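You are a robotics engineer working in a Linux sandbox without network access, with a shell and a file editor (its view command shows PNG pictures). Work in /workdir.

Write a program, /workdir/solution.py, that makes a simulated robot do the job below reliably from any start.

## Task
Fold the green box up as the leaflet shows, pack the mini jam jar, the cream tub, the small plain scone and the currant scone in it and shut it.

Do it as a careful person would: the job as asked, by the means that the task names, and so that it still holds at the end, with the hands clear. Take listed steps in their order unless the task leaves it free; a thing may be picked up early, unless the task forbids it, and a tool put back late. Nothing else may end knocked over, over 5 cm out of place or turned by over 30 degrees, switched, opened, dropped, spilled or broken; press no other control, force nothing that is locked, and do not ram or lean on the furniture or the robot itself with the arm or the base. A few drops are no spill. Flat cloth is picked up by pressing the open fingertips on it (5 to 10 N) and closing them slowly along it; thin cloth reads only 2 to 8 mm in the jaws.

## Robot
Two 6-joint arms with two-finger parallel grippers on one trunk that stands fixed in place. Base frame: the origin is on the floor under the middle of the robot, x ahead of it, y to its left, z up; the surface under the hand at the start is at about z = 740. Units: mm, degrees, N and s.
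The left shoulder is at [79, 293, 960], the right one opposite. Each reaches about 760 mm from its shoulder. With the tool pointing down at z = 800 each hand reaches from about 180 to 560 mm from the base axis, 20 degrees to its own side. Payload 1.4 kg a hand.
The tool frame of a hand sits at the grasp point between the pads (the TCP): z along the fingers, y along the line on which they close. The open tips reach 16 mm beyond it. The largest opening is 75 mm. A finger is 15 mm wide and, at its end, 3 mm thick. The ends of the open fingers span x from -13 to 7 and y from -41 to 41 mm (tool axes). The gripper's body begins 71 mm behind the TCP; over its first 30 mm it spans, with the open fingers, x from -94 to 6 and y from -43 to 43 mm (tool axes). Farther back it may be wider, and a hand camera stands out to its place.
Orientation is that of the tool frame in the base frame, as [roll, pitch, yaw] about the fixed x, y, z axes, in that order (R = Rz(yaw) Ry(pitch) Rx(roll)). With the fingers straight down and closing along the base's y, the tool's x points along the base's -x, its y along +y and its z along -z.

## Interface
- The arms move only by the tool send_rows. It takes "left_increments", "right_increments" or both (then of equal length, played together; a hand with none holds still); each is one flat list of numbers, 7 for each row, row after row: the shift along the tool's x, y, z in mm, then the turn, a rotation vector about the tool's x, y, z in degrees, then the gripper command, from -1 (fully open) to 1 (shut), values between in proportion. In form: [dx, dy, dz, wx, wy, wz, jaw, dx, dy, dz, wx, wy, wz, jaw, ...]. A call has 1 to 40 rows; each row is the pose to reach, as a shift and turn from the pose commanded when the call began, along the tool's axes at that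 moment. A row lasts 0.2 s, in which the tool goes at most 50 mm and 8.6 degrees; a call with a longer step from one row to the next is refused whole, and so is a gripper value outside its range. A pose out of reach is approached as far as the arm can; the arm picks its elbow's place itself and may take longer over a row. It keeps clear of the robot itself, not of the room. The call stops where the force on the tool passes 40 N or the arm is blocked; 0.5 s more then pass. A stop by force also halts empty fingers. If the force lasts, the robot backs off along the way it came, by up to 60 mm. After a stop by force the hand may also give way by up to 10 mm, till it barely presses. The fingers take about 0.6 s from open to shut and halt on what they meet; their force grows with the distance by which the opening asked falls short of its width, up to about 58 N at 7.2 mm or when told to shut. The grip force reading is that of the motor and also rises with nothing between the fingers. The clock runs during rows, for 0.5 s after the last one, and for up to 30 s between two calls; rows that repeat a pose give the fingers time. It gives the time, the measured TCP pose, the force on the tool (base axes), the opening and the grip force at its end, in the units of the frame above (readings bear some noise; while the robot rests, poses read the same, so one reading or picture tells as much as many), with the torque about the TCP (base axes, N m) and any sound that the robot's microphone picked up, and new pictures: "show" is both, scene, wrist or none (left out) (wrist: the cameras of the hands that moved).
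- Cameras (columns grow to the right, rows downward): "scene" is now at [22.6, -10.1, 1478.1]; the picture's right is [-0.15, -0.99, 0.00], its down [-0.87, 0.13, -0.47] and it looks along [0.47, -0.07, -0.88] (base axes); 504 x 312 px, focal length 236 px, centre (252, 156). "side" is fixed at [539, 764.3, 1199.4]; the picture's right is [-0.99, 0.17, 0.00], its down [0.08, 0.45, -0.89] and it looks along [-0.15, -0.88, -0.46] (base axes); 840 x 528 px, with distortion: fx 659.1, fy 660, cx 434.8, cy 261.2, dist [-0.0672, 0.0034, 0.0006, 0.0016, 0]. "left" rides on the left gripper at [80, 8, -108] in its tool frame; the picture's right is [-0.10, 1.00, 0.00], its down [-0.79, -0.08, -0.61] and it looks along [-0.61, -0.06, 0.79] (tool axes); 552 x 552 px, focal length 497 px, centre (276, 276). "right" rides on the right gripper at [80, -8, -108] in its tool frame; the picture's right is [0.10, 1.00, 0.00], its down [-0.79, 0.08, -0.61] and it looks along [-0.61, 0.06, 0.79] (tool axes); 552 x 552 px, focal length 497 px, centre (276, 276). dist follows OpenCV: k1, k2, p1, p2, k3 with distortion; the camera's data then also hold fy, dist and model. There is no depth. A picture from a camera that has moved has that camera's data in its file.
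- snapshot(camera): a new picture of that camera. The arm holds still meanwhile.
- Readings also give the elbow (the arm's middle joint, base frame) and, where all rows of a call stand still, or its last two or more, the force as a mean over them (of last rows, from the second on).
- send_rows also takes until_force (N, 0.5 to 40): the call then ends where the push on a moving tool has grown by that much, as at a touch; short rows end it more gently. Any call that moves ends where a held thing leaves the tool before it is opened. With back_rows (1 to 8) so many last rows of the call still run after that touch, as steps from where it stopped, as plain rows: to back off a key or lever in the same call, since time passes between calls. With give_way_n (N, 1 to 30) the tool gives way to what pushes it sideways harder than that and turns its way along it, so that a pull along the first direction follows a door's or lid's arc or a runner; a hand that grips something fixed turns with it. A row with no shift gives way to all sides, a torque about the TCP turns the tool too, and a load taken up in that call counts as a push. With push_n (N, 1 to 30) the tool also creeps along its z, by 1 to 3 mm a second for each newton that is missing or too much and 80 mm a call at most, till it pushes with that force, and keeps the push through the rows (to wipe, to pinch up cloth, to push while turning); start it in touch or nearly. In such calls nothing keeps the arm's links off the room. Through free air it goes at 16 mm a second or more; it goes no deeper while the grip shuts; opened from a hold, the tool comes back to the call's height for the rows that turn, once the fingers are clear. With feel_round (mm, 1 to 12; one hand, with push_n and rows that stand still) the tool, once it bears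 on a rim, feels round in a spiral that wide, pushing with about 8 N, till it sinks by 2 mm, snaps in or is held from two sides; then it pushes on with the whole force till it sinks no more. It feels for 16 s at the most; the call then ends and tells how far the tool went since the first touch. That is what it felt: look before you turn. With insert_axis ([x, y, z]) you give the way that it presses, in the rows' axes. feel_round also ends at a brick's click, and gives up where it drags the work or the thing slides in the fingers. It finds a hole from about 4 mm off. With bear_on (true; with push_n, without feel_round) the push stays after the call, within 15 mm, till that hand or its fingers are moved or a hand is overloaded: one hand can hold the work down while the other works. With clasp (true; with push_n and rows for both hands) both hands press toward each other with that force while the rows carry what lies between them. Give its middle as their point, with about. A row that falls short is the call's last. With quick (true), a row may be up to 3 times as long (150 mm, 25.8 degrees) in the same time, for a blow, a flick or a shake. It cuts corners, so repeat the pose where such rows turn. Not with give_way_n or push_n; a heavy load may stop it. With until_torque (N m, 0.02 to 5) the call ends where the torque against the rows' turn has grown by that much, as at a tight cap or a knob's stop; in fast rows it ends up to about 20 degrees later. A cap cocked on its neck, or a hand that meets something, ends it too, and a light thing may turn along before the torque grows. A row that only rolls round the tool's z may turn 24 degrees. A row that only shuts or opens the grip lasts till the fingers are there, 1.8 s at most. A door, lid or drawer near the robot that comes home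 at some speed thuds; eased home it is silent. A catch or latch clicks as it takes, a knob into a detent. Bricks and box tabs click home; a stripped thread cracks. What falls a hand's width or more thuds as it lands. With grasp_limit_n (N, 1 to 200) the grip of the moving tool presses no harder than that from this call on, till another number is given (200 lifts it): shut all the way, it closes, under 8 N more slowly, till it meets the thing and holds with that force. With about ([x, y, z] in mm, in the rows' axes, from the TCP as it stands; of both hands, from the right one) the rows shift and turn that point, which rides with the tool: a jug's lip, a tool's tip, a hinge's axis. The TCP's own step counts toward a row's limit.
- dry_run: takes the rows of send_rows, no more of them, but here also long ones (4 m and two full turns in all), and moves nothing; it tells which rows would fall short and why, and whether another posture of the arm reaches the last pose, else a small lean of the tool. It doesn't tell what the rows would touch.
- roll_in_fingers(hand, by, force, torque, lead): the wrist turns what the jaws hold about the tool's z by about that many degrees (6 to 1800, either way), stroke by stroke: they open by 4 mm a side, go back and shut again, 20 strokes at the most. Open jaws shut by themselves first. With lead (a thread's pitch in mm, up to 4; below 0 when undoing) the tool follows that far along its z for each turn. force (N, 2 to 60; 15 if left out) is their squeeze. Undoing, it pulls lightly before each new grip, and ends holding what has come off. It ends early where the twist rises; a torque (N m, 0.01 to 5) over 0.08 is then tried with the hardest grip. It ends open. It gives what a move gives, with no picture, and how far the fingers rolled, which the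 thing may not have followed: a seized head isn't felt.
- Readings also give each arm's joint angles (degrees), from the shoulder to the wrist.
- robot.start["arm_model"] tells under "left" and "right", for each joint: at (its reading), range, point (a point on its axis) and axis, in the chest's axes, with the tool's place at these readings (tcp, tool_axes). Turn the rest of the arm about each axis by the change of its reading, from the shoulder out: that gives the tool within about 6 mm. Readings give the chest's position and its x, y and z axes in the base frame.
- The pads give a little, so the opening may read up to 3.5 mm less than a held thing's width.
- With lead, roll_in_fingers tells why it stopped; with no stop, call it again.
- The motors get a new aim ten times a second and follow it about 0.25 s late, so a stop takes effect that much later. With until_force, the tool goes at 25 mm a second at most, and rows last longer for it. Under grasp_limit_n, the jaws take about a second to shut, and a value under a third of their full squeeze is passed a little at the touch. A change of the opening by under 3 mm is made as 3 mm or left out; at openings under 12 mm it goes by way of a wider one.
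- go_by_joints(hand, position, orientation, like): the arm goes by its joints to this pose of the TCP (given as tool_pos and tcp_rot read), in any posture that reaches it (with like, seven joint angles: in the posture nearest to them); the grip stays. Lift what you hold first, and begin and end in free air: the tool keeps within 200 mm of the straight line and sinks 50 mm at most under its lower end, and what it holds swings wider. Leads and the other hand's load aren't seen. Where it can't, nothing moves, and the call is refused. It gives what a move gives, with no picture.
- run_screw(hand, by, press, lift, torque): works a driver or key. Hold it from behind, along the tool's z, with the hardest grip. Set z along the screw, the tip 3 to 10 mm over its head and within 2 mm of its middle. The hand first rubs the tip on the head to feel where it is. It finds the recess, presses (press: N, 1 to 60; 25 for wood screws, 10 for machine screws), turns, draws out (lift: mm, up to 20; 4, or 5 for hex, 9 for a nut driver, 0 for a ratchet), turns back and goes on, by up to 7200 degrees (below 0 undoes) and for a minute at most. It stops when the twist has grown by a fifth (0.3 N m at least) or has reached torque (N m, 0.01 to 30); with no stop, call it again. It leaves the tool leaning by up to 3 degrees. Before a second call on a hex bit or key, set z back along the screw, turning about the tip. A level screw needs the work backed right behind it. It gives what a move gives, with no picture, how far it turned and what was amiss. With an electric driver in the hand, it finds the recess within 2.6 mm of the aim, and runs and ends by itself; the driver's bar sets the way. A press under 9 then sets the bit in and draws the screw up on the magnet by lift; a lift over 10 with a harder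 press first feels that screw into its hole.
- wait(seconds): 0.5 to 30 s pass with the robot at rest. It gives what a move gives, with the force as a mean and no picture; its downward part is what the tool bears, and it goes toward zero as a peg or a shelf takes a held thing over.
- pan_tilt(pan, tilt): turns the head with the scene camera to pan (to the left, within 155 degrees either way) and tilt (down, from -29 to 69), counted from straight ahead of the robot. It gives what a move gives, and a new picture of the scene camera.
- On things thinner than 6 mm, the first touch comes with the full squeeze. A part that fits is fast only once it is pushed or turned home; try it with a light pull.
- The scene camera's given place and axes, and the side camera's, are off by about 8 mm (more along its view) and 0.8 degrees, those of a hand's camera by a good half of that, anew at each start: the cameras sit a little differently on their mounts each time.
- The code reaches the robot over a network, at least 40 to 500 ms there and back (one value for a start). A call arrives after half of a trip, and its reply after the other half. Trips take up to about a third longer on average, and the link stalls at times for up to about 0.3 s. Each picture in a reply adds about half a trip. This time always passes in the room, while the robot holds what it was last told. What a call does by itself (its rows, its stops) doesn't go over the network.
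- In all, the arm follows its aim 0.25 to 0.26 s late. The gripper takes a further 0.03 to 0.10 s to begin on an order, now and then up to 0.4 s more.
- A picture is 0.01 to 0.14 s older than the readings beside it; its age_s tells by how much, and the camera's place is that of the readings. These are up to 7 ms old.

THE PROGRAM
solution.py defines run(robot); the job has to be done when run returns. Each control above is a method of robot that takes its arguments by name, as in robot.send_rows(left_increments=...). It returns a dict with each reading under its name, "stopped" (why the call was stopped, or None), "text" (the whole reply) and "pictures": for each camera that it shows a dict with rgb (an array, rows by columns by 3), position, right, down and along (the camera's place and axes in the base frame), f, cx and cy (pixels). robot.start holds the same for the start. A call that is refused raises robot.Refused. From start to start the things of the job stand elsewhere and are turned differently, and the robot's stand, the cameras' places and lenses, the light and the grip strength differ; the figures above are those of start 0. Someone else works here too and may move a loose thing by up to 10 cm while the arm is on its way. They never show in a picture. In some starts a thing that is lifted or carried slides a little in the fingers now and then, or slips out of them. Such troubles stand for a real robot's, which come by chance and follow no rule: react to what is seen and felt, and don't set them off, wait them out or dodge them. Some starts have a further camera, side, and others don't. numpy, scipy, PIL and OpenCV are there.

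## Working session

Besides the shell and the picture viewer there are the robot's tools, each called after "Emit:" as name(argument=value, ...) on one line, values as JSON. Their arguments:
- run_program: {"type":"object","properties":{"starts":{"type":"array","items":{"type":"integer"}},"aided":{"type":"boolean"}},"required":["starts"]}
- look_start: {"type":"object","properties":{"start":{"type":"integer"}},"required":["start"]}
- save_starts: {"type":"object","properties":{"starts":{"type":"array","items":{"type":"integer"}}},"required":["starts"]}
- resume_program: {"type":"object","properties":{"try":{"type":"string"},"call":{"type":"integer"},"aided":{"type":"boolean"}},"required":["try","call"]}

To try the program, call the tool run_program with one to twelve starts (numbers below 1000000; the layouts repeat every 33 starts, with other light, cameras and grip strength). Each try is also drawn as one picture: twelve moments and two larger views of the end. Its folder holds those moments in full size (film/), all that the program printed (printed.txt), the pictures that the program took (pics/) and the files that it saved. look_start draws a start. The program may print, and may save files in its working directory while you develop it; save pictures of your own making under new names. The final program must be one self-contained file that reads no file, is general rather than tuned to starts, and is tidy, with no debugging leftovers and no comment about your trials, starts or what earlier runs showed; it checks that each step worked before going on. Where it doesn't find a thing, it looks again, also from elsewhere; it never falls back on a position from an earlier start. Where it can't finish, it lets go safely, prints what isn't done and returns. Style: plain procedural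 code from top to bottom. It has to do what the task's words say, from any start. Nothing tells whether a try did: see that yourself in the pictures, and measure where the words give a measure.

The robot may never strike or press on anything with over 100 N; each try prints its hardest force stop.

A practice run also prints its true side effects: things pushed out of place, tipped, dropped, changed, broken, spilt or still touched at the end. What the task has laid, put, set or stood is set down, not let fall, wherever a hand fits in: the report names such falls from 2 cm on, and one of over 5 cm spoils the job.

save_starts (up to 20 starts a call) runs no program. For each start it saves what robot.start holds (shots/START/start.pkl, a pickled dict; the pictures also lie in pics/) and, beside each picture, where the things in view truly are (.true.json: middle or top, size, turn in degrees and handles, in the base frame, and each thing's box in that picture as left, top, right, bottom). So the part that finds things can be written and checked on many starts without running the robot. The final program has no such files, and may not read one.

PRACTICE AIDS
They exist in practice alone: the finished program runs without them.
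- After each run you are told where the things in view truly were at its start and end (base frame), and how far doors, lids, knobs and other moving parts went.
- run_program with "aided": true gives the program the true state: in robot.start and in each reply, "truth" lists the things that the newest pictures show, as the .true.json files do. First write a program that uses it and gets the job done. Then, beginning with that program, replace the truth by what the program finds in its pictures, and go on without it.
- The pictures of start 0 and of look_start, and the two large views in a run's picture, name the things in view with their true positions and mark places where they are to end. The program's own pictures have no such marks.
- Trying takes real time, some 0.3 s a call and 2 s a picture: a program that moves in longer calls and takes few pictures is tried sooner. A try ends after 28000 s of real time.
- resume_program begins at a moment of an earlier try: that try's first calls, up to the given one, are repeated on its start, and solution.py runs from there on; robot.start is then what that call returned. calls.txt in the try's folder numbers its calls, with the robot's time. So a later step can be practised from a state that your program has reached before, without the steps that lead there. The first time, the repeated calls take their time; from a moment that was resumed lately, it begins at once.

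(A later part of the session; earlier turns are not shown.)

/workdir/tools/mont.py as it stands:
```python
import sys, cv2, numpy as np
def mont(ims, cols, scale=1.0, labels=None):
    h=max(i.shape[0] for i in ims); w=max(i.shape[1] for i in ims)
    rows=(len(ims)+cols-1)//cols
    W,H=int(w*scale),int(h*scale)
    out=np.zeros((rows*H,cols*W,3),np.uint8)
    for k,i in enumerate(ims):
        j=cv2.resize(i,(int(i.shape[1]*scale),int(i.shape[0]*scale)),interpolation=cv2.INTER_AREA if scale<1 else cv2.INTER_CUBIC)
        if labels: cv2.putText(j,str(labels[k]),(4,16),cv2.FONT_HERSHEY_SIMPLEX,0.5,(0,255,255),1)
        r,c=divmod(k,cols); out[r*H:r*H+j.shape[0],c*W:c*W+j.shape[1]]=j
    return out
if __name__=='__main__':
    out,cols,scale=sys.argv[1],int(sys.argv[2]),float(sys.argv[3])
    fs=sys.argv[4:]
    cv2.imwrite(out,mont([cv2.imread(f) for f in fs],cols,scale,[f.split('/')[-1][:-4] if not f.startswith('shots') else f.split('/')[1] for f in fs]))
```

View /workdir/view/a.png

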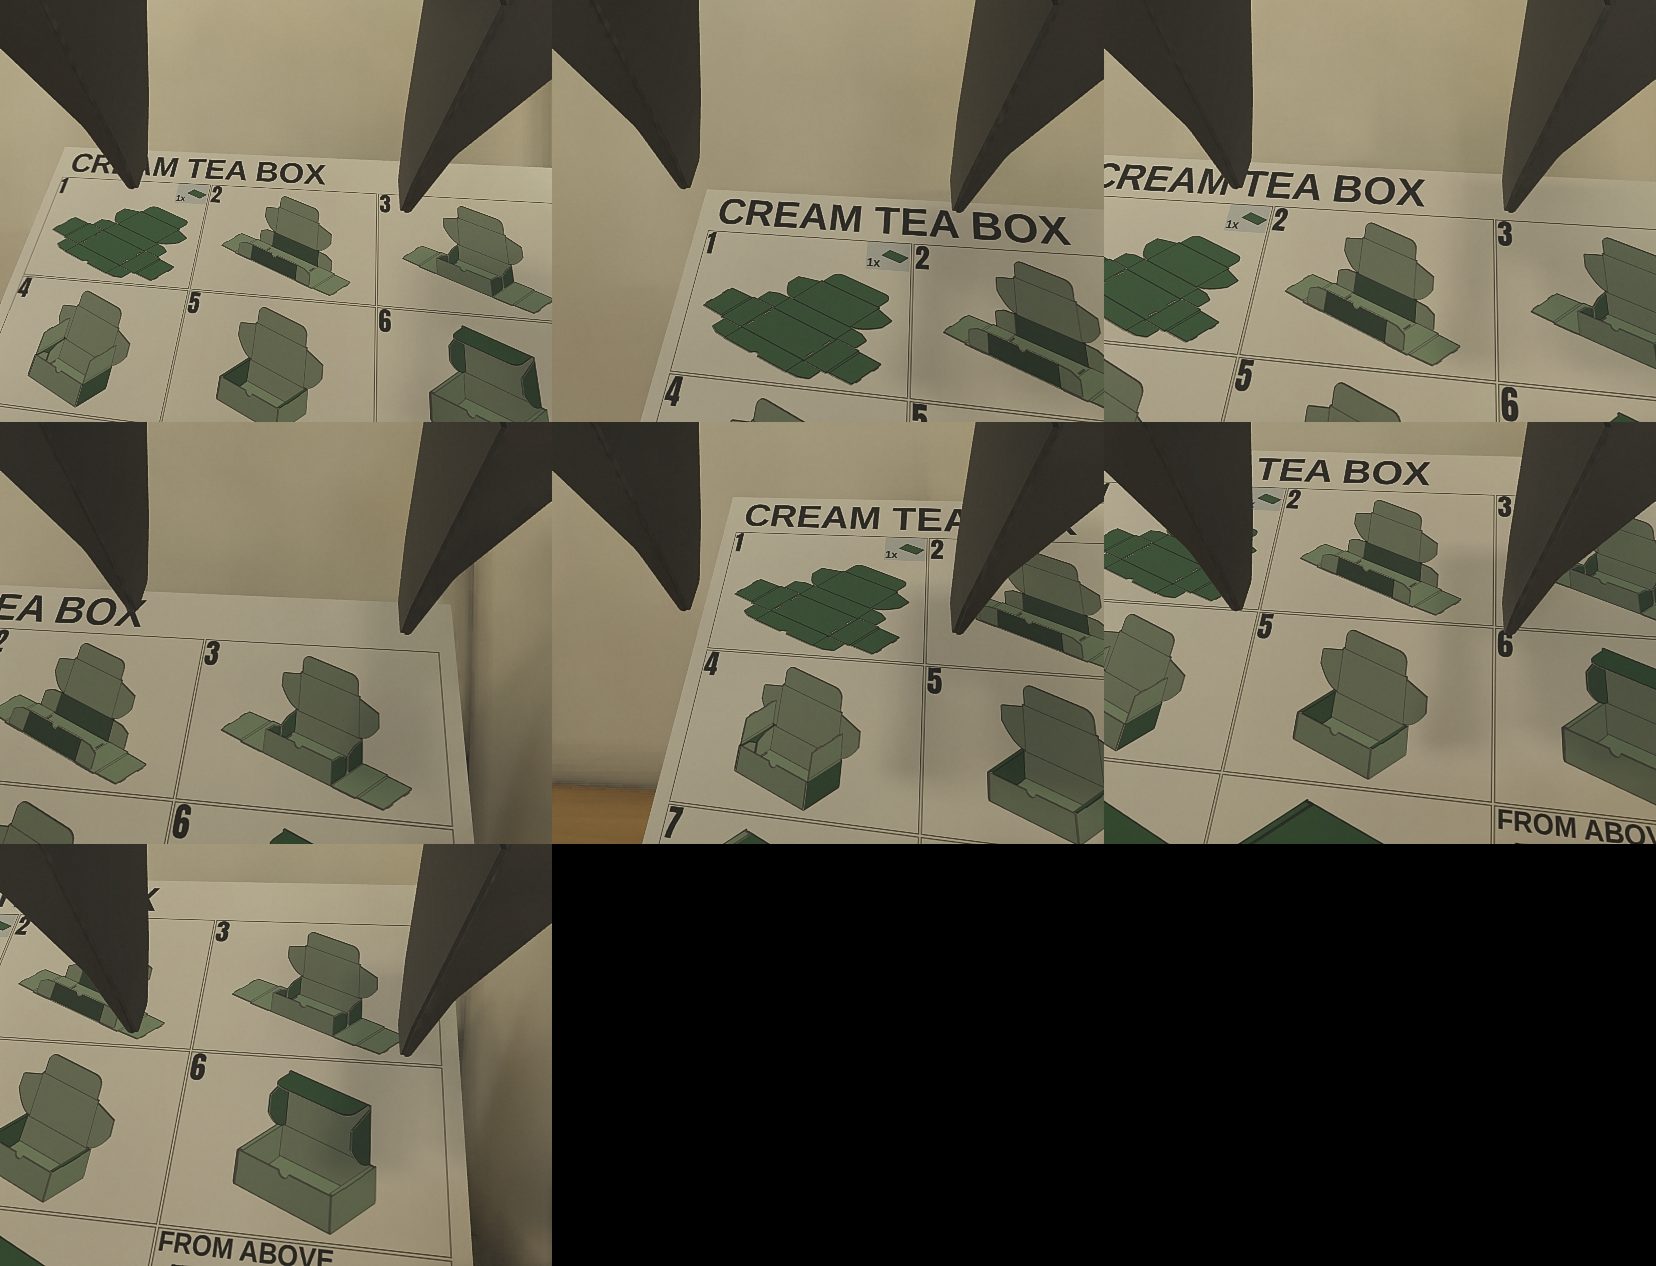

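```bash
cd /workdir; cat > tools/geo.py <<'E'
import json,glob,numpy as np,collections
acc=collections.defaultdict(list)
for s in range(33):
    T={}
    for f in glob.glob(f'/workdir/shots/{s}/pics/*.true.json'):
        for t in json.load(open(f))['things']: T[t['name']]=t
    b=T['green box']; a=np.radians(b['yaw'])
    if s==1: a+=np.pi
    ex=np.array([np.cos(a),np.sin(a),0]); ey=np.array([-np.sin(a),np.cos(a),0]); c=np.array(b['centre'])
    R=np.array([ex,ey,[0,0,1]])
    for n,t in T.items():
        if n.startswith('green box '):
            if 'top' in t and 'pivot' not in t: acc[n].append(np.r_[R@(np.array(t['top'])-c)]); continue
            row=np.r_[R@(np.array(t['centre'])-c),R@(np.array(t['pivot'])-c),R@np.array(t['axis']),t['now'],t['shut_open'],R@(np.array(t['handles'][0])-c) if 'handles' in t else [0,0,0]]
            acc[n].append(row)
np.set_printoptions(suppress=True,linewidth=200,precision=1)
for n in sorted(acc): print(f'{n:30s}',len(acc[n]),np.median(acc[n],0), np.std(acc[n],0).max().round(1))
E
python3 tools/geo.py
```

```text
green box back wall            10 [ 0.1 94.3  0.   0.  61.6  0.   1.  -0.   0.   0.  90.   0.   0.   0.   0. ] 56.8
green box front wall           22 [ -0.3 -94.3   0.   -0.1 -61.5   0.   -1.    0.    0.    0.   90.    0.    0.    0.    0. ] 0.5
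green box inside               33 [-0.1  4.1  2. ] 1.3
green box left back ear        15 [-127.3   93.8    0.   -99.6   95.6    0.     0.     1.     0.     0.    90.     0.  -149.    89.6    0. ] 0.8
green box left front ear       19 [-127.9  -92.9    0.  -100.2  -94.9    0.     0.     1.     0.     0.    90.     0.  -149.8  -89.     0. ] 0.7
green box left inner wall      23 [-208.8    0.5    0.  -176.2    0.7    0.     0.     1.     0.     0.    90.     0.  -233.5    0.6    0. ] 1.0
green box left lid wing        6 [-116.   187.9    0.   -91.   185.8    0.     0.     1.     0.     0.    90.     0.  -139.9  200.8    0. ] 149.5
green box left outer wall      21 [-136.6    0.1    0.  -103.4    0.3    0.     0.     1.     0.     0.    90.     0.     0.     0.     0. ] 0.7
green box left wall top        21 [-173.     0.3    0.  -169.4    0.5    0.     0.     1.     0.     0.    90.     0.     0.     0.     0. ] 1.0
green box lid                  3 [  0.7 187.3   0.    0.  127.4   0.    1.   -0.    0.    0.   90.    0.    0.    0.    0. ] 176.8
green box right back ear       7 [127.3  92.8   0.   99.6  95.1   0.   -0.   -1.    0.    0.   90.    0.  149.   89.    0. ] 104.4
green box right front ear      26 [127.2 -93.3   0.   99.4 -95.2   0.   -0.   -1.    0.    0.   90.    0.  149.  -89.6   0. ] 57.6
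green box right inner wall     18 [208.3  -0.2   0.  175.9  -0.6   0.   -0.   -1.    0.    0.   90.    0.  233.2  -0.7   0. ] 107.1
green box right lid wing       3 [116.  188.3   0.   91.6 185.8   0.    0.   -1.    0.    0.   90.    0.  141.1 200.6   0. ] 190.1
green box right outer wall     19 [136.2  -0.    0.  103.2  -0.3   0.   -0.   -1.    0.    0.   90.    0.    0.    0.    0. ] 61.1
green box right wall top       16 [172.8  -0.3   0.  169.2  -0.3   0.   -0.   -1.    0.    0.   90.    0.    0.    0.    0. ] 83.9
green box tuck flap            1 [   1.4 -277.2    0.     1.4 -247.5   -1.    -1.    -0.     0.     0.    90.     0.     1.4 -298.4    0. ] 0.0
```

```bash
cd /workdir; cat > solution.py <<'E'
import numpy as np, os, pickle, time
from scipy.spatial.transform import Rotation as Rot
def run(robot):
    print(os.getcwd(), os.listdir('.'), os.path.exists('/workdir/tools/geo.py'))
    print([a for a in dir(robot) if not a.startswith('_')])
    r=robot.go_by_joints(hand='left',position=[300,350,950],orientation=[180,0,180])
    # gripper seen from the other hand and from the side camera
    for k,(pos,rpy) in enumerate([([400,150,900],[180,0,180]),([400,150,900],[180,0,90]),([400,150,900],[180,0,135]),([400,150,900],[180,0,225])]):
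        for jaw in (-1,1):
            try:
                r=robot.go_by_joints(hand='left',position=[450,400,1000],orientation=rpy)
            except robot.Refused as e:
                print(e); continue
            r=robot.send_rows(left_increments=[0,0,0,0,0,0,jaw]*3,show='scene')
            print(r['left_tool_pos'],r['left_tcp_rot'],list(r['pictures']))
    print(r['text']); print(r.keys()); print(r.get('truth'))
E
```

```text
(no output)
```

Emit:
run_program(starts=[25], aided=true)

```text
start 25: the program ran to its end; ended at 7 s after 11 calls; force stops 0; side effects: none; picture: runs/005_start25/film.png
truly, at the start (base frame, mm): green box middle [390.0, 30.0, 741.0], turned -89.0 degrees; mini jam jar middle [422.0, -294.0, 761.0], turned -10.0 degrees; green box inside top [394.0, 30.0, 743.0], turned -89.0 degrees; cream tub middle [518.0, -263.0, 757.0], turned -53.0 degrees; small plain scone middle [592.0, 225.0, 758.0], turned 76.0 degrees; currant scone middle [330.0, 327.0, 758.0], turned 57.0 degrees; green box left wall top middle [388.0, 203.0, 741.0], turned to 0.0 degrees (shut 90.0, open 0.0); green box left outer wall middle [388.0, 167.0, 741.0], turned to 0.0 degrees (shut 90.0, open 0.0); green box left inner wall middle [387.0, 239.0, 741.0], turned to 0.0 degrees (shut 90.0, open 0.0); green box left front ear middle [295.0, 156.0, 741.0], turned to -0.0 degrees (shut 90.0, open 0.0); green box left back ear middle [481.0, 159.0, 741.0], turned to 0.0 degrees (shut 90.0, open 0.0); green box front wall middle [295.0, 29.0, 741.0], turned to 0.0 degrees (shut 90.0, open 0.0); green box right front ear middle [298.0, -98.0, 741.0], turned to -0.0 degrees (shut 90.0, open 0.0); striped candy cane middle [349.0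, 434.0, 786.0], turned -90.0 degrees; green box back wall middle [484.0, 31.0, 741.0], turned to -0.0 degrees (shut 90.0, open 0.0); gingerbread chimney middle [449.0, 437.0, 784.0], turned -90.0 degrees
truly, at the end (base frame, mm): green box middle [390.0, 30.0, 741.0], turned -89.0 degrees; mini jam jar middle [422.0, -294.0, 761.0], turned -10.0 degrees; green box inside top [394.0, 30.0, 743.0], turned -89.0 degrees; cream tub middle [518.0, -263.0, 757.0], turned -53.0 degrees; small plain scone middle [592.0, 225.0, 758.0], turned 76.0 degrees; currant scone middle [330.0, 327.0, 758.0], turned 57.0 degrees; gingerbread chimney middle [449.0, 437.0, 784.0], turned -90.0 degrees; striped candy cane middle [349.0, 434.0, 786.0], turned -90.0 degrees; pointed fir biscuit middle [399.0, 472.0, 791.0], turned -90.0 degrees; gingerbread roof panel middle [499.0, 520.0, 798.0], turned -90.0 degrees; doorway gable middle [549.0, 520.0, 815.0], turned -90.0 degrees; gingerbread side wall middle [449.0, 551.0, 784.0], turned -90.0 degrees; slotted biscuit stand middle [449.0, 520.0, 751.0], turned -90.0 degrees; gingerbread fence middle [349.0, 518.0, 770.0], turned -90.0 degrees; green box right front ear middle [298.0, -98.0, 741.0], turned to -0.0 degrees (shut 90.0, open 0.0); flat-topped fir biscuit middle [399.0, 568.0, 785.0], turned -90.0 degrees
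truly, parts that move: green box left wall top turns from 90 (shut) to 0 (open) degrees: 0 at the start, 0 to 0 on the way, 0 at the end; green box left outer wall turns from 90 (shut) to 0 (open) degrees: 0 at the start, 0 to 0 on the way, 0 at the end; green box left inner wall turns from 90 (shut) to 0 (open) degrees: 0 at the start, 0 to 0 on the way, 0 at the end; green box left front ear turns from 90 (shut) to 0 (open) degrees: -0 at the start, -0 to -0 on the way, -0 at the end; green box left back ear turns from 90 (shut) to 0 (open) degrees: 0 at the start, 0 to 0 on the way, 0 at the end; green box front wall turns from 90 (shut) to 0 (open) degrees: 0 at the start, 0 to 0 on the way, 0 at the end; green box right front ear turns from 90 (shut) to 0 (open) degrees: -0 at the start, -0 to -0 on the way, -0 at the end; green box back wall turns from 90 (shut) to 0 (open) degrees: -0 at the start, -0 to -0 on the way, -0 at the end
, "left joints allow a turn about the tool's z of", 'chest position', 'chest axes', 'head pan, tilt', 'truth', 'pictures'])
[{'name': 'green box', 'centre': [390.0, 30.0, 741.0], 'size': [206.0, 123.0, 3.0], 'yaw': -89.0, 'tilt': 0, 'foot_top_z': [740.0, 743.0]}, {'name': 'mini jam jar', 'centre': [422.0, -294.0, 761.0], 'size': [43.0, 43.0, 42.0], 'yaw': -10.0, 'tilt': 0, 'foot_top_z': [740.0, 782.0]}, {'name': 'green box inside', 'top': [394.0, 30.0, 743.0], 'size': [162.0, 96.0], 'yaw': -89.0}, {'name': 'cream tub', 'centre': [518.0, -263.0, 757.0], 'size': [52.0, 52.0, 35.0], 'yaw': -53.0, 'tilt': 0, 'foot_top_z': [740.0, 775.0]}, {'name': 'small plain scone', 'centre': [592.0, 225.0, 758.0], 'size': [49.0, 49.0, 36.0], 'yaw': 76.0, 'tilt': 0, 'foot_top_z': [740.0, 776.0]}, {'name': 'currant scone', 'centre': [330.0, 327.0, 758.0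], 'size': [49.0, 49.0, 36.0], 'yaw': 57.0, 'tilt': 0, 'foot_top_z': [740.0, 776.0]}, {'name': 'gingerbread chimney', 'centre': [449.0, 437.0, 784.0], 'size': [36.0, 28.0, 45.0], 'yaw': -90.0, 'tilt': 0, 'foot_top_z': [762.0, 807.0]}, {'name': 'striped candy cane', 'centre': [349.0, 434.0, 786.0], 'size': [31.0, 8.0, 76.0], 'yaw': -90.0, 'tilt': 1, 'foot_top_z': [747.0, 824.0]}, {'name': 'pointed fir biscuit', 'centre': [399.0, 472.0, 791.0], 'size': [60.0, 7.0, 86.0], 'yaw': -90.0, 'tilt': 0, 'foot_top_z': [748.0, 834.0]}, {'name': 'gingerbread roof panel', 'centre': [499.0, 520.0, 798.0], 'size': [136.0, 7.0, 100.0], 'yaw': -90.0, 'tilt': 0, 'foot_top_z': [748.0, 848.0]}, {'name': 'doorway gable', 'centre': [549.0, 520.0, 815.0], 'size': [130.0, 7.0, 134.0], 'yaw': -90.0, 'tilt': 0, 'foot_top_z': [748.0, 882.0]}, {'name': 'gingerbread side wall', 'centre': [449.0, 551.0, 784.0], 'size': [128.0, 7.0, 73.0], 'yaw': -90.0, 'tilt': 0, 'foot_top_z': [748.0, 821.0]}, {'name': 'slotted biscuit stand', 'centre': [449.0, 520.0, 751.0], 'size': [210.0, 240.0, 22.0], 'yaw': -90.0, 'tilt': 0, 'foot_top_z': [740.0, 762.0]}, {'name': 'gingerbread fence', 'centre': [349.0, 518.0, 770.0], 'size': [75.0, 7.0, 45.0], 'yaw': -90.0, 'tilt': 0, 'foot_top_z': [748.0, 793.0]}, {'name': 'green box right front ear', 'centre': [298.0, -98.0, 741.0], 'handles': [[302.0, -120.0, 741.0]], 'moves': 'turns', 'axis': [-1.0, -0.01, 0.0], 'pivot': [296.0, -71.0, 741.0], 'now': -0.0, 'shut_open': [90.0, 0.0]}, {'name': 'flat-topped fir biscuit', 'centre': [399.0, 568.0, 785.0], 'size': [60.0, 7.0, 75.0], 'yaw': -90.0, 'tilt': 0, 'foot_top_z': [748.0, 823.0]}]
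```

```bash
cd /workdir; cut -c1-900 runs/005_start25/printed.txt | head -32; ls runs/005_start25/pics
```

```text
/workdir/runs/005_start25 ['.link', 'solution.py', 'printed.txt', 'pics'] True
['Refused', 'start']
it found no way there; nothing moved
it found no way there; nothing moved
[448.4, 402.5, 1001.5] [179.5, -0.2, 90.6] ['scene']
[448.5, 401.6, 1002.0] [179.7, -0.1, 90.4] ['scene']
it found no way there; nothing moved
it found no way there; nothing moved
it found no way there; nothing moved
it found no way there; nothing moved
clock: 6.4
left_tool_pos: [448.5, 401.6, 1002.0]
left_tcp_rot: [179.7, -0.1, 90.4]
left_force: [-4.2, 0.1, -1.7]
left_mean force: [-4.53, -0.28, -2.45]
left_moment: [0.01, -0.02, 0.01]
left_finger_gap: 0.0
left_grasp_force: 30.4
left_joint angles: [-8.4, 28.1, 0.0, 64.4, 87.2, 90.0, -98.0]
left_elbow: [203.1, 321.1, 1193.1]
right_tool_pos: [255.7, -98.5, 1019.9]
right_tcp_rot: [-179.9, 0.3, -179.7]
right_force: [0.2, 1.3, -0.3]
right_mean force: [0.23, 0.25, -0.03]
right_moment: [0.0, 0.01, 0.0]
right_finger_gap: 75.1
right_grasp_force: 0.1
right_joint angles: [40.2, 9.5, 0.0, 85.1, 85.2, 90.3, 40.0]
right_elbow: [107.9, -259.0, 1219.9]
left joints allow a turn about the tool's z of: [10.0, -10.0]
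chest position: [0.2, 0.0, 960.1]
chest axes: [[1.0, 0.0, 0.0], [0.0, 1.0, 0.0], [0.0, 0.0, 1.0]]
000_left.json
000_left.png
000_right.json
000_right.png
000_scene.json
000_scene.png
000_side.json
000_side.png
005_scene.json
005_scene.png
007_scene.json
007_scene.png
```

View /workdir/runs/005_start25/film.png

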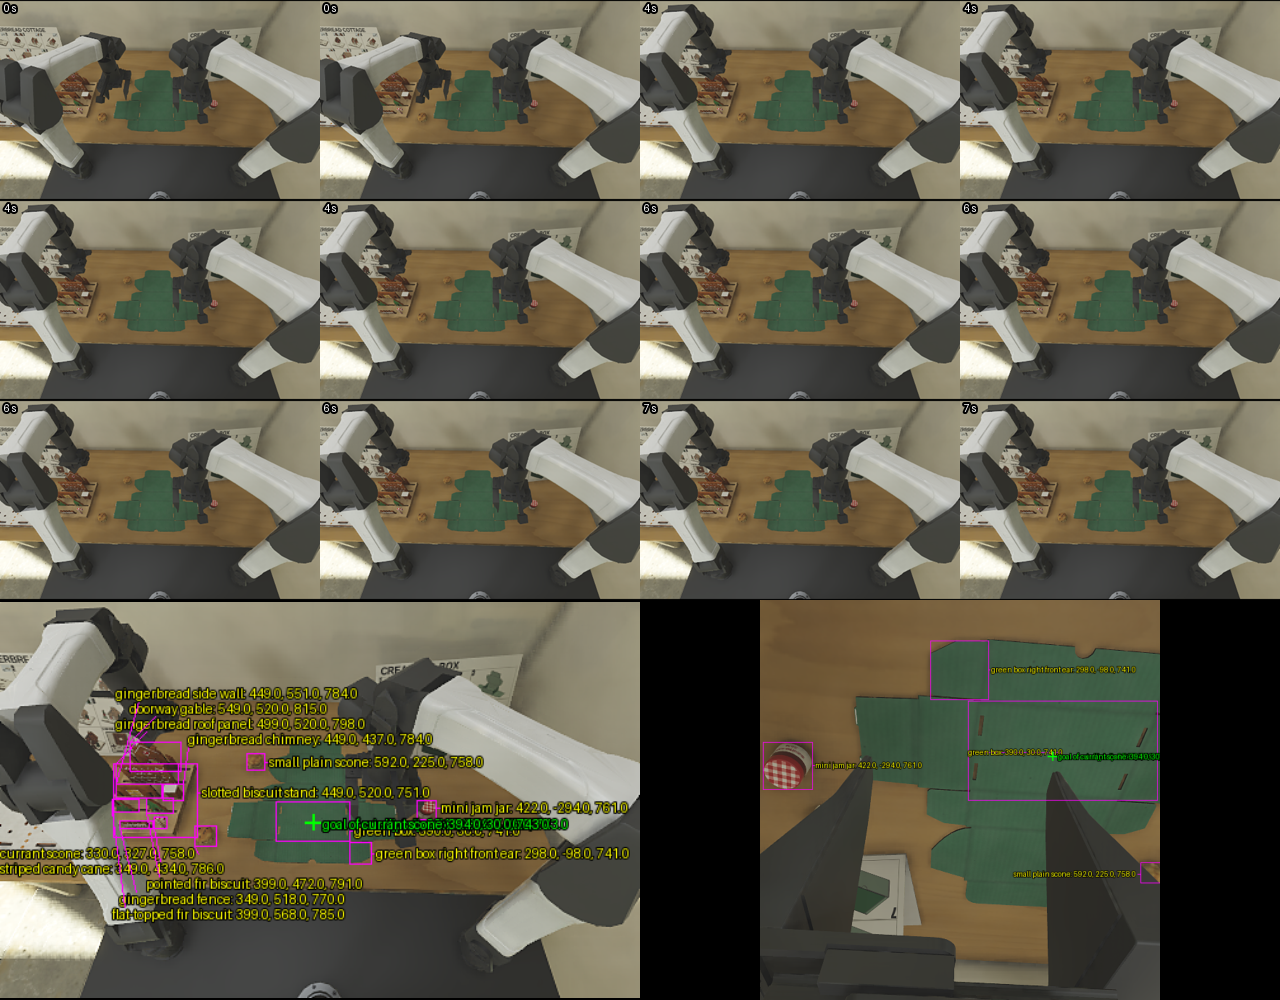

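```bash
cd /workdir; mkdir -p dev
cat > dev/kin.py <<'E'
import numpy as np
from scipy.spatial.transform import Rotation as Rot
class Kin:
    def __init__(s,start,hand):
        m=start['arm_model'][hand]; idx=[0,1,3,4,5,6]
        s.at=np.radians(np.array(m['at'])[idx]); s.rng=np.radians(np.array(m['range'])[idx])
        s.pt=np.array(m['point'])[idx]+[0,0,960.]; s.ax=np.array(m['axis'])[idx]; s.ax/=np.linalg.norm(s.ax,axis=1)[:,None]
        s.tcp=np.array(m['tcp'])+[0,0,960.]; s.R=Rot.from_matrix(np.array(m['tool_axes']).T).as_matrix()
    def fk(s,q,full=False):
        R=np.eye(3); t=np.zeros(3); P=[];A=[]
        for i in range(6):
            P.append(R@s.pt[i]+t); A.append(R@s.ax[i])
            Ri=Rot.from_rotvec(s.ax[i]*(q[i]-s.at[i])).as_matrix()
            t=R@(s.pt[i]-Ri@s.pt[i])+t; R=R@Ri
        p=R@s.tcp+t
        return (p,R@s.R,np.array(P),np.array(A)) if full else (p,R@s.R)
    def ik(s,p,R,q=None):
        q=s.at.copy() if q is None else q.copy()
        for it in range(60):
            p0,R0,P,A=s.fk(q,True)
            e=np.r_[p-p0,200*Rot.from_matrix(R@R0.T).as_rotvec()]
            if np.abs(e).max()<0.05: break
            J=np.r_[np.cross(A,p0-P).T,200*A.T]
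            d=np.linalg.solve(J.T@J+25*np.eye(6),J.T@e)
            q=q+d*min(1,0.4/np.abs(d).max())
        return q,np.abs(e).max(),np.degrees(np.minimum(q-s.rng[:,0],s.rng[:,1]-q))
E
python3 - <<'E'
import sys,pickle,numpy as np
sys.path.insert(0,'/workdir/dev')
from kin import *
np.set_printoptions(suppress=True,linewidth=200,precision=1)
st=pickle.load(open('/workdir/shots/0/start.pkl','rb'))
K=Kin(st,'left')
print(np.linalg.norm(np.diff(K.pt,axis=0),axis=1))
for s in (3,11,20):
    s2=pickle.load(open(f'/workdir/shots/{s}/start.pkl','rb'))
    p,R=K.fk(np.radians(np.array(s2['left_joint angles'])[[0,1,3,4,5,6]])); print(p,s2['left_tool_pos'],Rot.from_matrix(R).as_euler('xyz',degrees=True),s2['left_tcp_rot'])
for z in (756,850,950):
  for r in (150,200,250,300,400,450,500,550,600,650):
    out=[]
    for pitch in (-30,-15,0,15,30,45,60,80):
        R=Rot.from_euler('xyz',[180,pitch,180],degrees=True).as_matrix()
        q,e,m=K.ik(np.array([60.+r,300,z]),R)
        out.append('%5.0f'%(m.min() if e<1 else -99))
    print(z,r,*out)
E
```

```text
[ 45.5 264.  252.3  83.8  53. ]
[241.2 597.6 952.6] [241.6, 597.9, 953.1] [ 179.6    0.6 -179.8] [179.5, 0.6, -179.8]
[269.9  36.6 952.7] [269.9, 36.6, 953.0] [-179.4   -0.   179.7] [-179.4, 0.0, 179.7]
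[268.8 580.9 952.4] [268.5, 581.4, 952.8] [ 179.    -0.2 -179.7] [178.9, -0.2, -179.7]
756 150    43    35    21     7    -7   -99   -35   -54
756 200    35    48    33    18     4   -10   -93   -47
756 250    27    45    46    30    15     1   -36   -88
756 300    17    37    58    43    27    13    -6   -63
756 400   -99    15    42    67    52    37    21   -25
756 450   -99   -99    31    59    66    50    30   -12
756 500   -99   -99   -99    49    70    64    39    -1
756 550   -99   -99   -99    27    60    67    47    10
756 600   -99   -99   -99   -99    42    58    57    20
756 650   -99   -99   -99   -99   -99    45    52    31
850 150    24    34    31    20    10     1   -34   -88
850 200    18    31    41    29    16     3    -8  -101
850 250    12    27    42    39    24    10    -4  -119
850 300     3    21    39    50    34    19     5   -38
850 400   -99    -0    26    50    58    41    27    -2
850 450   -99   -99    15    43    69    54    39     7
850 500   -99   -99   -99    33    62    68    52    15
850 550   -99   -99   -99   -99    53    79    63    23
850 600   -99   -99   -99   -99    26    68    70    32
850 650   -99   -99   -99   -99   -99    41    64    41
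950 150     1     9    17    24    31    20    -1   -36
950 200    -2     8    19    30    37    26    15   -18
950 250    -7     6    19    33    43    30    16    -2
950 300   -16     1    17    34    51    36    21     1
950 400   -99   -99     5    28    51    54    38    19
950 450   -99   -99   -99    22    48    66    48    30
950 500   -99   -99   -99     2    42    69    60    39
950 550   -99   -99   -99   -99    31    64    74    43
950 600   -99   -99   -99   -99   -99    55    83    49
950 650   -99   -99   -99   -99   -99   -99    62    56
```

```bash
cd /workdir; cat > dev/lib0.py <<'E'
import numpy as np, pickle, sys, time
from scipy.spatial.transform import Rotation as Rot
from kin import Kin
HANDS=('left','right')
class S: pass
W=S()
LOG=open('log.txt','a')
np.set_printoptions(suppress=True,linewidth=200,precision=1)
def log(*a): print(*a,file=LOG,flush=True)
def rpy2R(a): return Rot.from_euler('xyz',a,degrees=True).as_matrix()
def R2rpy(R): return Rot.from_matrix(R).as_euler('xyz',degrees=True)
def rv(v): return Rot.from_rotvec(np.asarray(v,float),degrees=True).as_matrix()
def ang(R): return Rot.from_matrix(R).as_rotvec(degrees=True)
DOWN=np.diag([-1.,1,-1])
def tool(yaw=0,pitch=0,roll=0):
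    "yaw about base z (0: camera toward robot); pitch>0 fingers lean away from the camera side; roll about the horizontal"
    return rv([0,0,yaw])@rv([roll,0,0])@rv([0,-pitch,0])@DOWN
def init(robot):
    W.robot=robot; W.last=robot.start; W.n=0
    W.cmd={h:meas(h) for h in HANDS}; W.jaw={h:-1. for h in HANDS}
    if 'arm_model' in robot.start: W.kin={h:Kin(robot.start,h) for h in HANDS}
def meas(h): return np.array(W.last[h+'_tool_pos']),rpy2R(W.last[h+'_tcp_rot'])
def call(name,**kw):
    r=getattr(W.robot,name)(**kw); W.n+=1
    if 'left_tool_pos' in r: W.last=r
    if 'truth' in r: W.truth={t['name']:t for t in r['truth']}
    return r
def joints(h,p,R):
    r=call('go_by_joints',hand=h,position=list(map(float,p)),orientation=list(map(float,R2rpy(R))))
    W.cmd[h]=(np.array(p,float),R); return r
def line(a,b,n):
    w=ang(b[1]@a[1].T)
    return [(a[0]+(b[0]-a[0])*k/n,rv(w*k/n)@a[1],b[2]) for k in range(1,n+1)]
def rows(paths,**kw):
    n=max(map(len,paths.values()))
    for i in range(0,n,40):
        args={}; end={}
        for h,path in paths.items():
            path=(path+[path[-1]]*n)[:n][i:i+40]; p0,R0=W.cmd[h]
            args[h+'_increments']=[float(x) for p,R,j in path for x in (*(R0.T@(p-p0)),*ang(R0.T@R),j)]
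            end[h]=path[-1]
        r=call('send_rows',**args,**kw)
        for h in paths: W.cmd[h]=end[h][:2]; W.jaw[h]=end[h][2]
        if r['stopped']:
            log('STOP',r['stopped']); 
            for h in paths: W.cmd[h]=meas(h)
            break
    return r
def path(h,*pts,v=30,w=7):
    cur=(*W.cmd[h],W.jaw[h]); out=[]
    for pt in pts:
        pt=tuple(pt)+(None,)*(3-len(pt))
        nx=(cur[0] if pt[0] is None else np.array(pt[0],float),cur[1] if pt[1] is None else pt[1],cur[2] if pt[2] is None else pt[2])
        n=int(max(1,np.ceil(np.linalg.norm(nx[0]-cur[0])/v),np.ceil(np.linalg.norm(ang(nx[1]@cur[1].T))/w)))
        out+=line(cur,nx,n); cur=nx
    return out
def move(h,*pts,v=30,w=7,**kw): return rows({h:path(h,*pts,v=v,w=w)},**kw)
def snap(c): return call('snapshot',camera=c)['pictures'][c]
def state(h,tag=''):
    p,R=meas(h)
    log(f'#{W.n} t{W.last["clock"]}',tag,h[0],'p',p,'err',p-W.cmd[h][0],'rerr',ang(R@W.cmd[h][1].T),'F',W.last[h+'_force'],'gap',W.last[h+'_finger_gap'])
def angles(tag=''):
    log(f'#{W.n}',tag,'TRUTH',{n[10:]:t['now'] for n,t in W.truth.items() if 'now' in t},[(t['centre'],t['yaw'],t['tilt']) for n,t in W.truth.items() if n=='green box'])
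E
cat > solution.py <<'E'
import sys; sys.path.insert(0,'/workdir/dev')
from lib0 import *
def run(robot):
    init(robot)
    c=robot.start['pictures']['side']; log(c['position'],c['along'])
    joints('right',[300,-400,950],tool())
    al=np.array(c['along']); P=np.array(c['position'])+al*430+np.array(c['down'])*60
    log(P)
    dn=np.array(c['down']); rt=np.array(c['right'])
    for name,x in (('a',rt),('b',-al),('c',al),('d',-rt)):
        R=np.array([x,np.cross(dn,x),dn]).T
        R=Rot.from_matrix(R).as_matrix()
        q,e,m=W.kin['left'].ik(P,R); log(name,e,m)
        try: joints('left',P,R)
        except robot.Refused as e: log(e); continue
        for j in (-1,1):
            move('left',(None,None,j),(None,)); state('left'); snap('side')
    snap('left')
    move('left',(None,None,-1),(None,))
    joints('left',[300,300,950],tool())
    for p,R in (([330,130,930],tool(0,-10)),([430,130,930],tool(0,-10)),([530,130,900],tool(0,-5)),([530,30,860],tool(0,0)),([430,30,900],tool(0,-10)),([330,30,900],tool(0,-10))):
        r=move('left',(p,R)); state('left'); snap('left')
E
```

```text
(no output)
```

Emit:
run_program(starts=[25], aided=true)

```text
start 25: the program ran to its end; ended at 28 s after 32 calls; force stops 0; side effects: none; picture: runs/006_start25/film.png
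truly, at the start (base frame, mm): green box middle [390.0, 30.0, 741.0], turned -89.0 degrees; mini jam jar middle [422.0, -294.0, 761.0], turned -10.0 degrees; green box inside top [394.0, 30.0, 743.0], turned -89.0 degrees; cream tub middle [518.0, -263.0, 757.0], turned -53.0 degrees; small plain scone middle [592.0, 225.0, 758.0], turned 76.0 degrees; currant scone middle [330.0, 327.0, 758.0], turned 57.0 degrees; green box left wall top middle [388.0, 203.0, 741.0], turned to 0.0 degrees (shut 90.0, open 0.0); green box left outer wall middle [388.0, 167.0, 741.0], turned to 0.0 degrees (shut 90.0, open 0.0); green box left inner wall middle [387.0, 239.0, 741.0], turned to 0.0 degrees (shut 90.0, open 0.0); green box left front ear middle [295.0, 156.0, 741.0], turned to -0.0 degrees (shut 90.0, open 0.0); green box left back ear middle [481.0, 159.0, 741.0], turned to 0.0 degrees (shut 90.0, open 0.0); green box front wall middle [295.0, 29.0, 741.0], turned to 0.0 degrees (shut 90.0, open 0.0); green box right front ear middle [298.0, -98.0, 741.0], turned to -0.0 degrees (shut 90.0, open 0.0); striped candy cane middle [349.0, 434.0, 786.0], turned -90.0 degrees; green box back wall middle [484.0, 31.0, 741.0], turned to -0.0 degrees (shut 90.0, open 0.0); gingerbread chimney middle [449.0, 437.0, 784.0], turned -90.0 degrees
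truly, at the end (base frame, mm): green box middle [390.0, 30.0, 741.0], turned -89.0 degrees; mini jam jar middle [422.0, -294.0, 761.0], turned -10.0 degrees; green box inside top [394.0, 30.0, 743.0], turned -89.0 degrees; cream tub middle [518.0, -263.0, 757.0], turned -53.0 degrees; small plain scone middle [592.0, 225.0, 758.0], turned 76.0 degrees; currant scone middle [330.0, 327.0, 758.0], turned 57.0 degrees; green box front wall middle [295.0, 29.0, 741.0], turned to 0.0 degrees (shut 90.0, open 0.0); green box left front ear middle [295.0, 156.0, 741.0], turned to -0.0 degrees (shut 90.0, open 0.0); green box right front ear middle [298.0, -98.0, 741.0], turned to -0.0 degrees (shut 90.0, open 0.0); green box left outer wall middle [388.0, 167.0, 741.0], turned to 0.0 degrees (shut 90.0, open 0.0); green box right outer wall middle [391.0, -106.0, 741.0], turned to 0.0 degrees (shut 90.0, open 0.0); green box left wall top middle [388.0, 203.0, 741.0], turned to 0.0 degrees (shut 90.0, open 0.0); green box right wall top middle [392.0, -143.0, 741.0], turned to 0.0 degrees (shut 90.0, open 0.0); green box right inner wall middle [392.0, -179.0, 741.0], turned to 0.0 degrees (shut 90.0, open 0.0); green box back wall middle [484.0, 31.0, 741.0], turned to -0.0 degrees (shut 90.0, open 0.0); green box left inner wall middle [387.0, 239.0, 741.0], turned to 0.0 degrees (shut 90.0, open 0.0)
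truly, parts that move: green box left wall top turns from 90 (shut) to 0 (open) degrees: 0 at the start, 0 to 0 on the way, 0 at the end; green box left outer wall turns from 90 (shut) to 0 (open) degrees: 0 at the start, 0 to 0 on the way, 0 at the end; green box left inner wall turns from 90 (shut) to 0 (open) degrees: 0 at the start, 0 to 0 on the way, 0 at the end; green box left front ear turns from 90 (shut) to 0 (open) degrees: -0 at the start, -0 to -0 on the way, -0 at the end; green box left back ear turns from 90 (shut) to 0 (open) degrees: 0 at the start, 0 to 0 on the way, 0 at the end; green box front wall turns from 90 (shut) to 0 (open) degrees: 0 at the start, 0 to 0 on the way, 0 at the end; green box right front ear turns from 90 (shut) to 0 (open) degrees: -0 at the start, -0 to -0 on the way, -0 at the end; green box back wall turns from 90 (shut) to 0 (open) degrees: -0 at the start, -0 to -0 on the way, -0 at the end
```

```bash
cd /workdir; cat runs/006_start25/log.txt; python3 - <<'E'
import cv2,glob,sys
sys.path.insert(0,'tools')
from mont import mont
fs=sorted(glob.glob('runs/006_start25/pics/*_side.png'))[1:]
print(len(fs))
ims=[cv2.convertScaleAbs(cv2.imread(f)[40:420,235:635],alpha=2.0) for f in fs]
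cv2.imwrite('view/a.png',mont(ims,4,1.0))
E
```

```text
[ 469.4  807.9 1276.5] [-0.1 -0.9 -0.5]
[ 446.6  462.7 1014.1]
a 0.0009436133938152125 [137.5  81.4  51.2   5.7  59.8 101.7]
#3 t3.8  l p [ 446.7  462.5 1015.8] err [ 0.1 -0.2  1.7] rerr [-0.3 -1.2  0.5] F [-4.9, 0.5, -1.8] gap 75.1
#5 t5.5  l p [ 446.   462.4 1015.9] err [-0.6 -0.3  1.8] rerr [-0.2 -0.7  0.1] F [-2.6, -0.2, -1.7] gap 0.0
b 0.0008602923388707495 [141.5  95.3  77.4  15.7  59.3  16.2]
#8 t8.6  l p [ 447.   464.  1009.6] err [ 0.4  1.3 -4.5] rerr [-0.4  0.4  0.6] F [3.2, -0.4, 0.7] gap 74.7
#10 t10.1  l p [ 447.   463.9 1009.7] err [ 0.4  1.2 -4.4] rerr [-0.4  0.4  0.6] F [2.5, 0.5, 0.4] gap 0.0
c 0.03298038610932963 [130.6  90.4  60.6   9.6  60.9  51.9]
#13 t14.4  l p [ 445.5  459.8 1016. ] err [-1.1 -2.9  1.9] rerr [ 0.5 -0.  -0.8] F [-0.1, -0.4, -0.1] gap 75.1
#15 t15.9  l p [ 445.4  459.9 1016. ] err [-1.2 -2.8  1.9] rerr [ 0.5 -0.  -0.8] F [1.3, 0.0, 0.1] gap 0.0
d 0.0007150742184882103 [133.9 101.9  84.2  17.9  60.3 -41.7]
it found no way there; nothing moved
#20 t20.9  l p [329.  132.3 930.2] err [-1.   2.3  0.2] rerr [ 0.1 -0.6 -0.1] F [-5.6, 3.8, -2.4] gap 75.1
#22 t22.5  l p [402.2 127.8 931. ] err [-27.8  -2.2   1. ] rerr [-0.5 -0.7 -0. ] F [3.3, -1.5, 1.2] gap 75.1
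#24 t23.4  l p [414.5 129.2 925.1] err [-115.5   -0.8   25.1] rerr [-0.6  3.5  0.1] F [-5.2, 1.8, -1.9] gap 75.1
#26 t25.2  l p [414.8  32.1 885.6] err [-115.2    2.1   25.6] rerr [-0.8  3.7 -0.1] F [-6.6, 5.7, -1.8] gap 75.1
#28 t26.7  l p [323.2  30.9 922.5] err [-106.8    0.9   22.5] rerr [0.1 3.2 0.1] F [0.5, 0.7, 0.4] gap 75.1
#30 t28.3  l p [221.5  31.3 932.5] err [-108.5    1.3   32.5] rerr [0.5 3.6 0.1] F [4.4, -3.6, 1.6] gap 75.1
6
```

View /workdir/view/a.png

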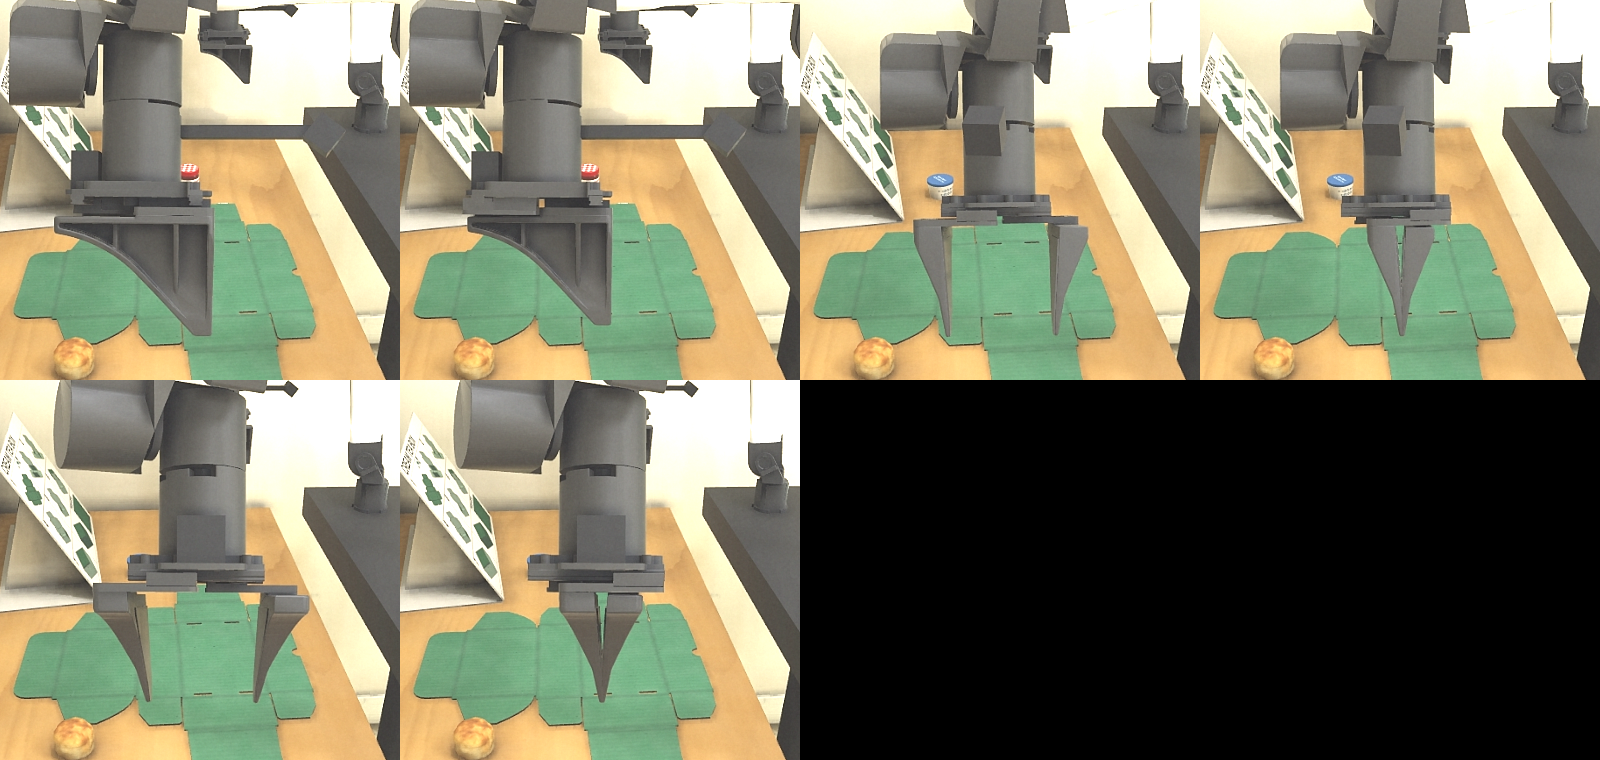

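```bash
cd /workdir; python3 - <<'E'
import cv2,glob,sys,json,numpy as np
fs=sorted(glob.glob('runs/006_start25/pics/*_side.png'))[1:]
c=json.load(open('runs/006_start25/pics/000_side.json')); print(c)
out=[]
for k,depth,tip in ((1,430-3,None),(3,430-5,None),(2,430-5,None)):
    im=cv2.imread(fs[k]); f=c['f']; s=f/depth
    # 3 px per mm
    M=np.array([[s/3,0,c['cx']-s*(120 if k==1 else 70)],[0,s/3,c['cy']+s*(60-150)]])
    w=cv2.warpAffine(im,M,(720 if k==1 else 420,560),flags=cv2.INTER_CUBIC|cv2.WARP_INVERSE_MAP)
    w=cv2.convertScaleAbs(w,alpha=2.2)
    for x in range(0,w.shape[1],30): cv2.line(w,(x,0),(x,560),(0,0,255) if x==(360 if k==1 else 210) else (255,120,0),1)
    for y in range(0,560,30): cv2.line(w,(0,y),(720,y),(0,0,255) if y==450 else (255,120,0),1)
    out.append(w)
cv2.imwrite('view/a.png',np.hstack(out))
E
```

```text
{'position': [469.4, 807.9, 1276.5], 'right': [-0.9978, 0.0659, 0.0], 'down': [0.0322, 0.4873, -0.8726], 'along': [-0.0575, -0.8707, -0.4884], 'f': 603.7, 'cx': 434.8, 'cy': 261.2, 'fy': 604.5, 'dist': [-0.0672, 0.0034, 0.0006, 0.0016, 0], 'model': 'radial', 'age_s': 0.068}
```

View /workdir/view/a.png

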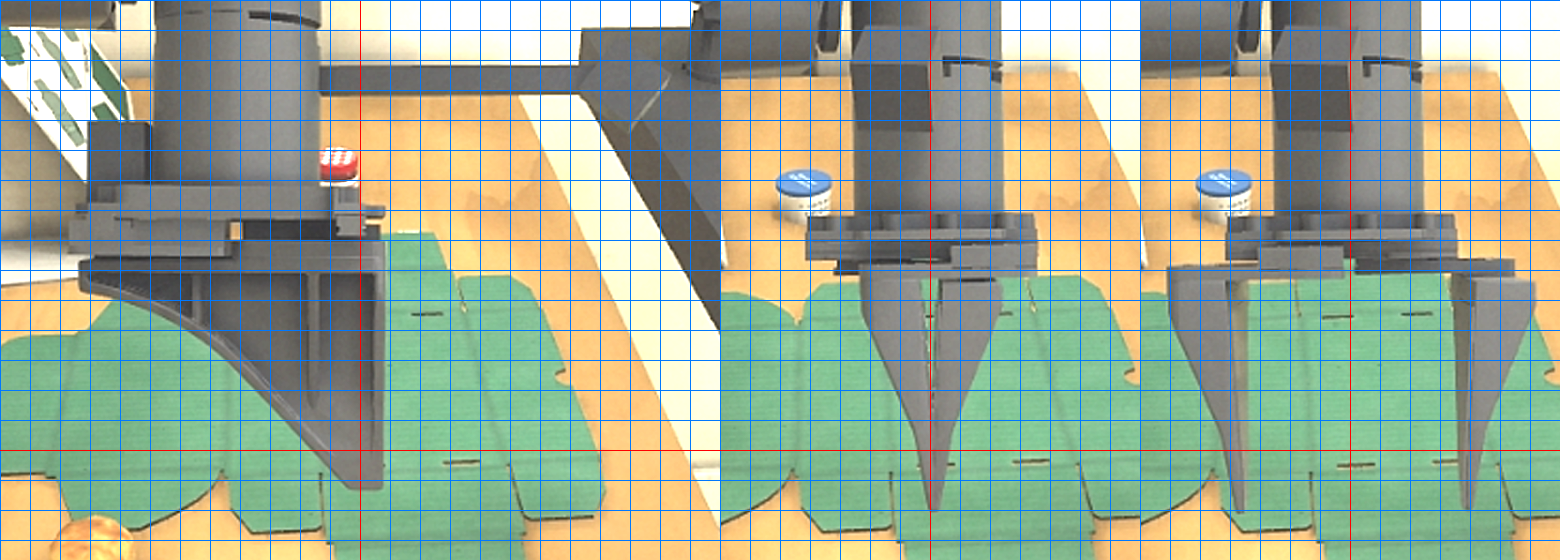

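```bash
cd /workdir
cat > solution.py <<'E'
import sys; sys.path.insert(0,'/workdir/dev')
from lib0 import *
def run(robot):
    init(robot)
    joints('right',[330,-250,950],tool(60))
    joints('left',[390,90,850],tool(-60))
    move('left',([390,90,790],None,1),(None,)); state('left')
    for z in (775,770,765,760,755,750,745,740):
        move('left',([390,90,z],),(None,),(None,)); state('left',z); log(W.last['left_mean force'])
    for z in (750,760,770,780):
        move('left',([390,90,z],),(None,),(None,)); state('left',z); log(W.last['left_mean force'])
    r=move('left',([390,90,740],),v=3,until_force=5); log(r['text']); state('left')
    r=move('left',(None,),(None,),(None,)); state('left')
    r=move('left',(None,),(None,),(None,),(None,),push_n=8,bear_on=True); log(r['text']); state('left')
    snap('left'); snap('side'); angles()
    R=tool(0,0,45)
    log(R, W.kin['right'].ik(np.array([392,-230,800.]),R))
    joints('right',[392,-235,850],R)
    move('right',([392,-235,780],None,1),(None,)); state('right'); snap('right')
    r=move('right',([392,-235,730],),v=3,until_force=5); state('right'); snap('right'); snap('side')
    z=meas('right')[0][2]
    for y in (-225,-215,-205,-195,-185):
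        move('right',([392,y,z-3],),v=4); state('right',y); snap('right'); angles()
    snap('side')
E
```

```text
(no output)
```

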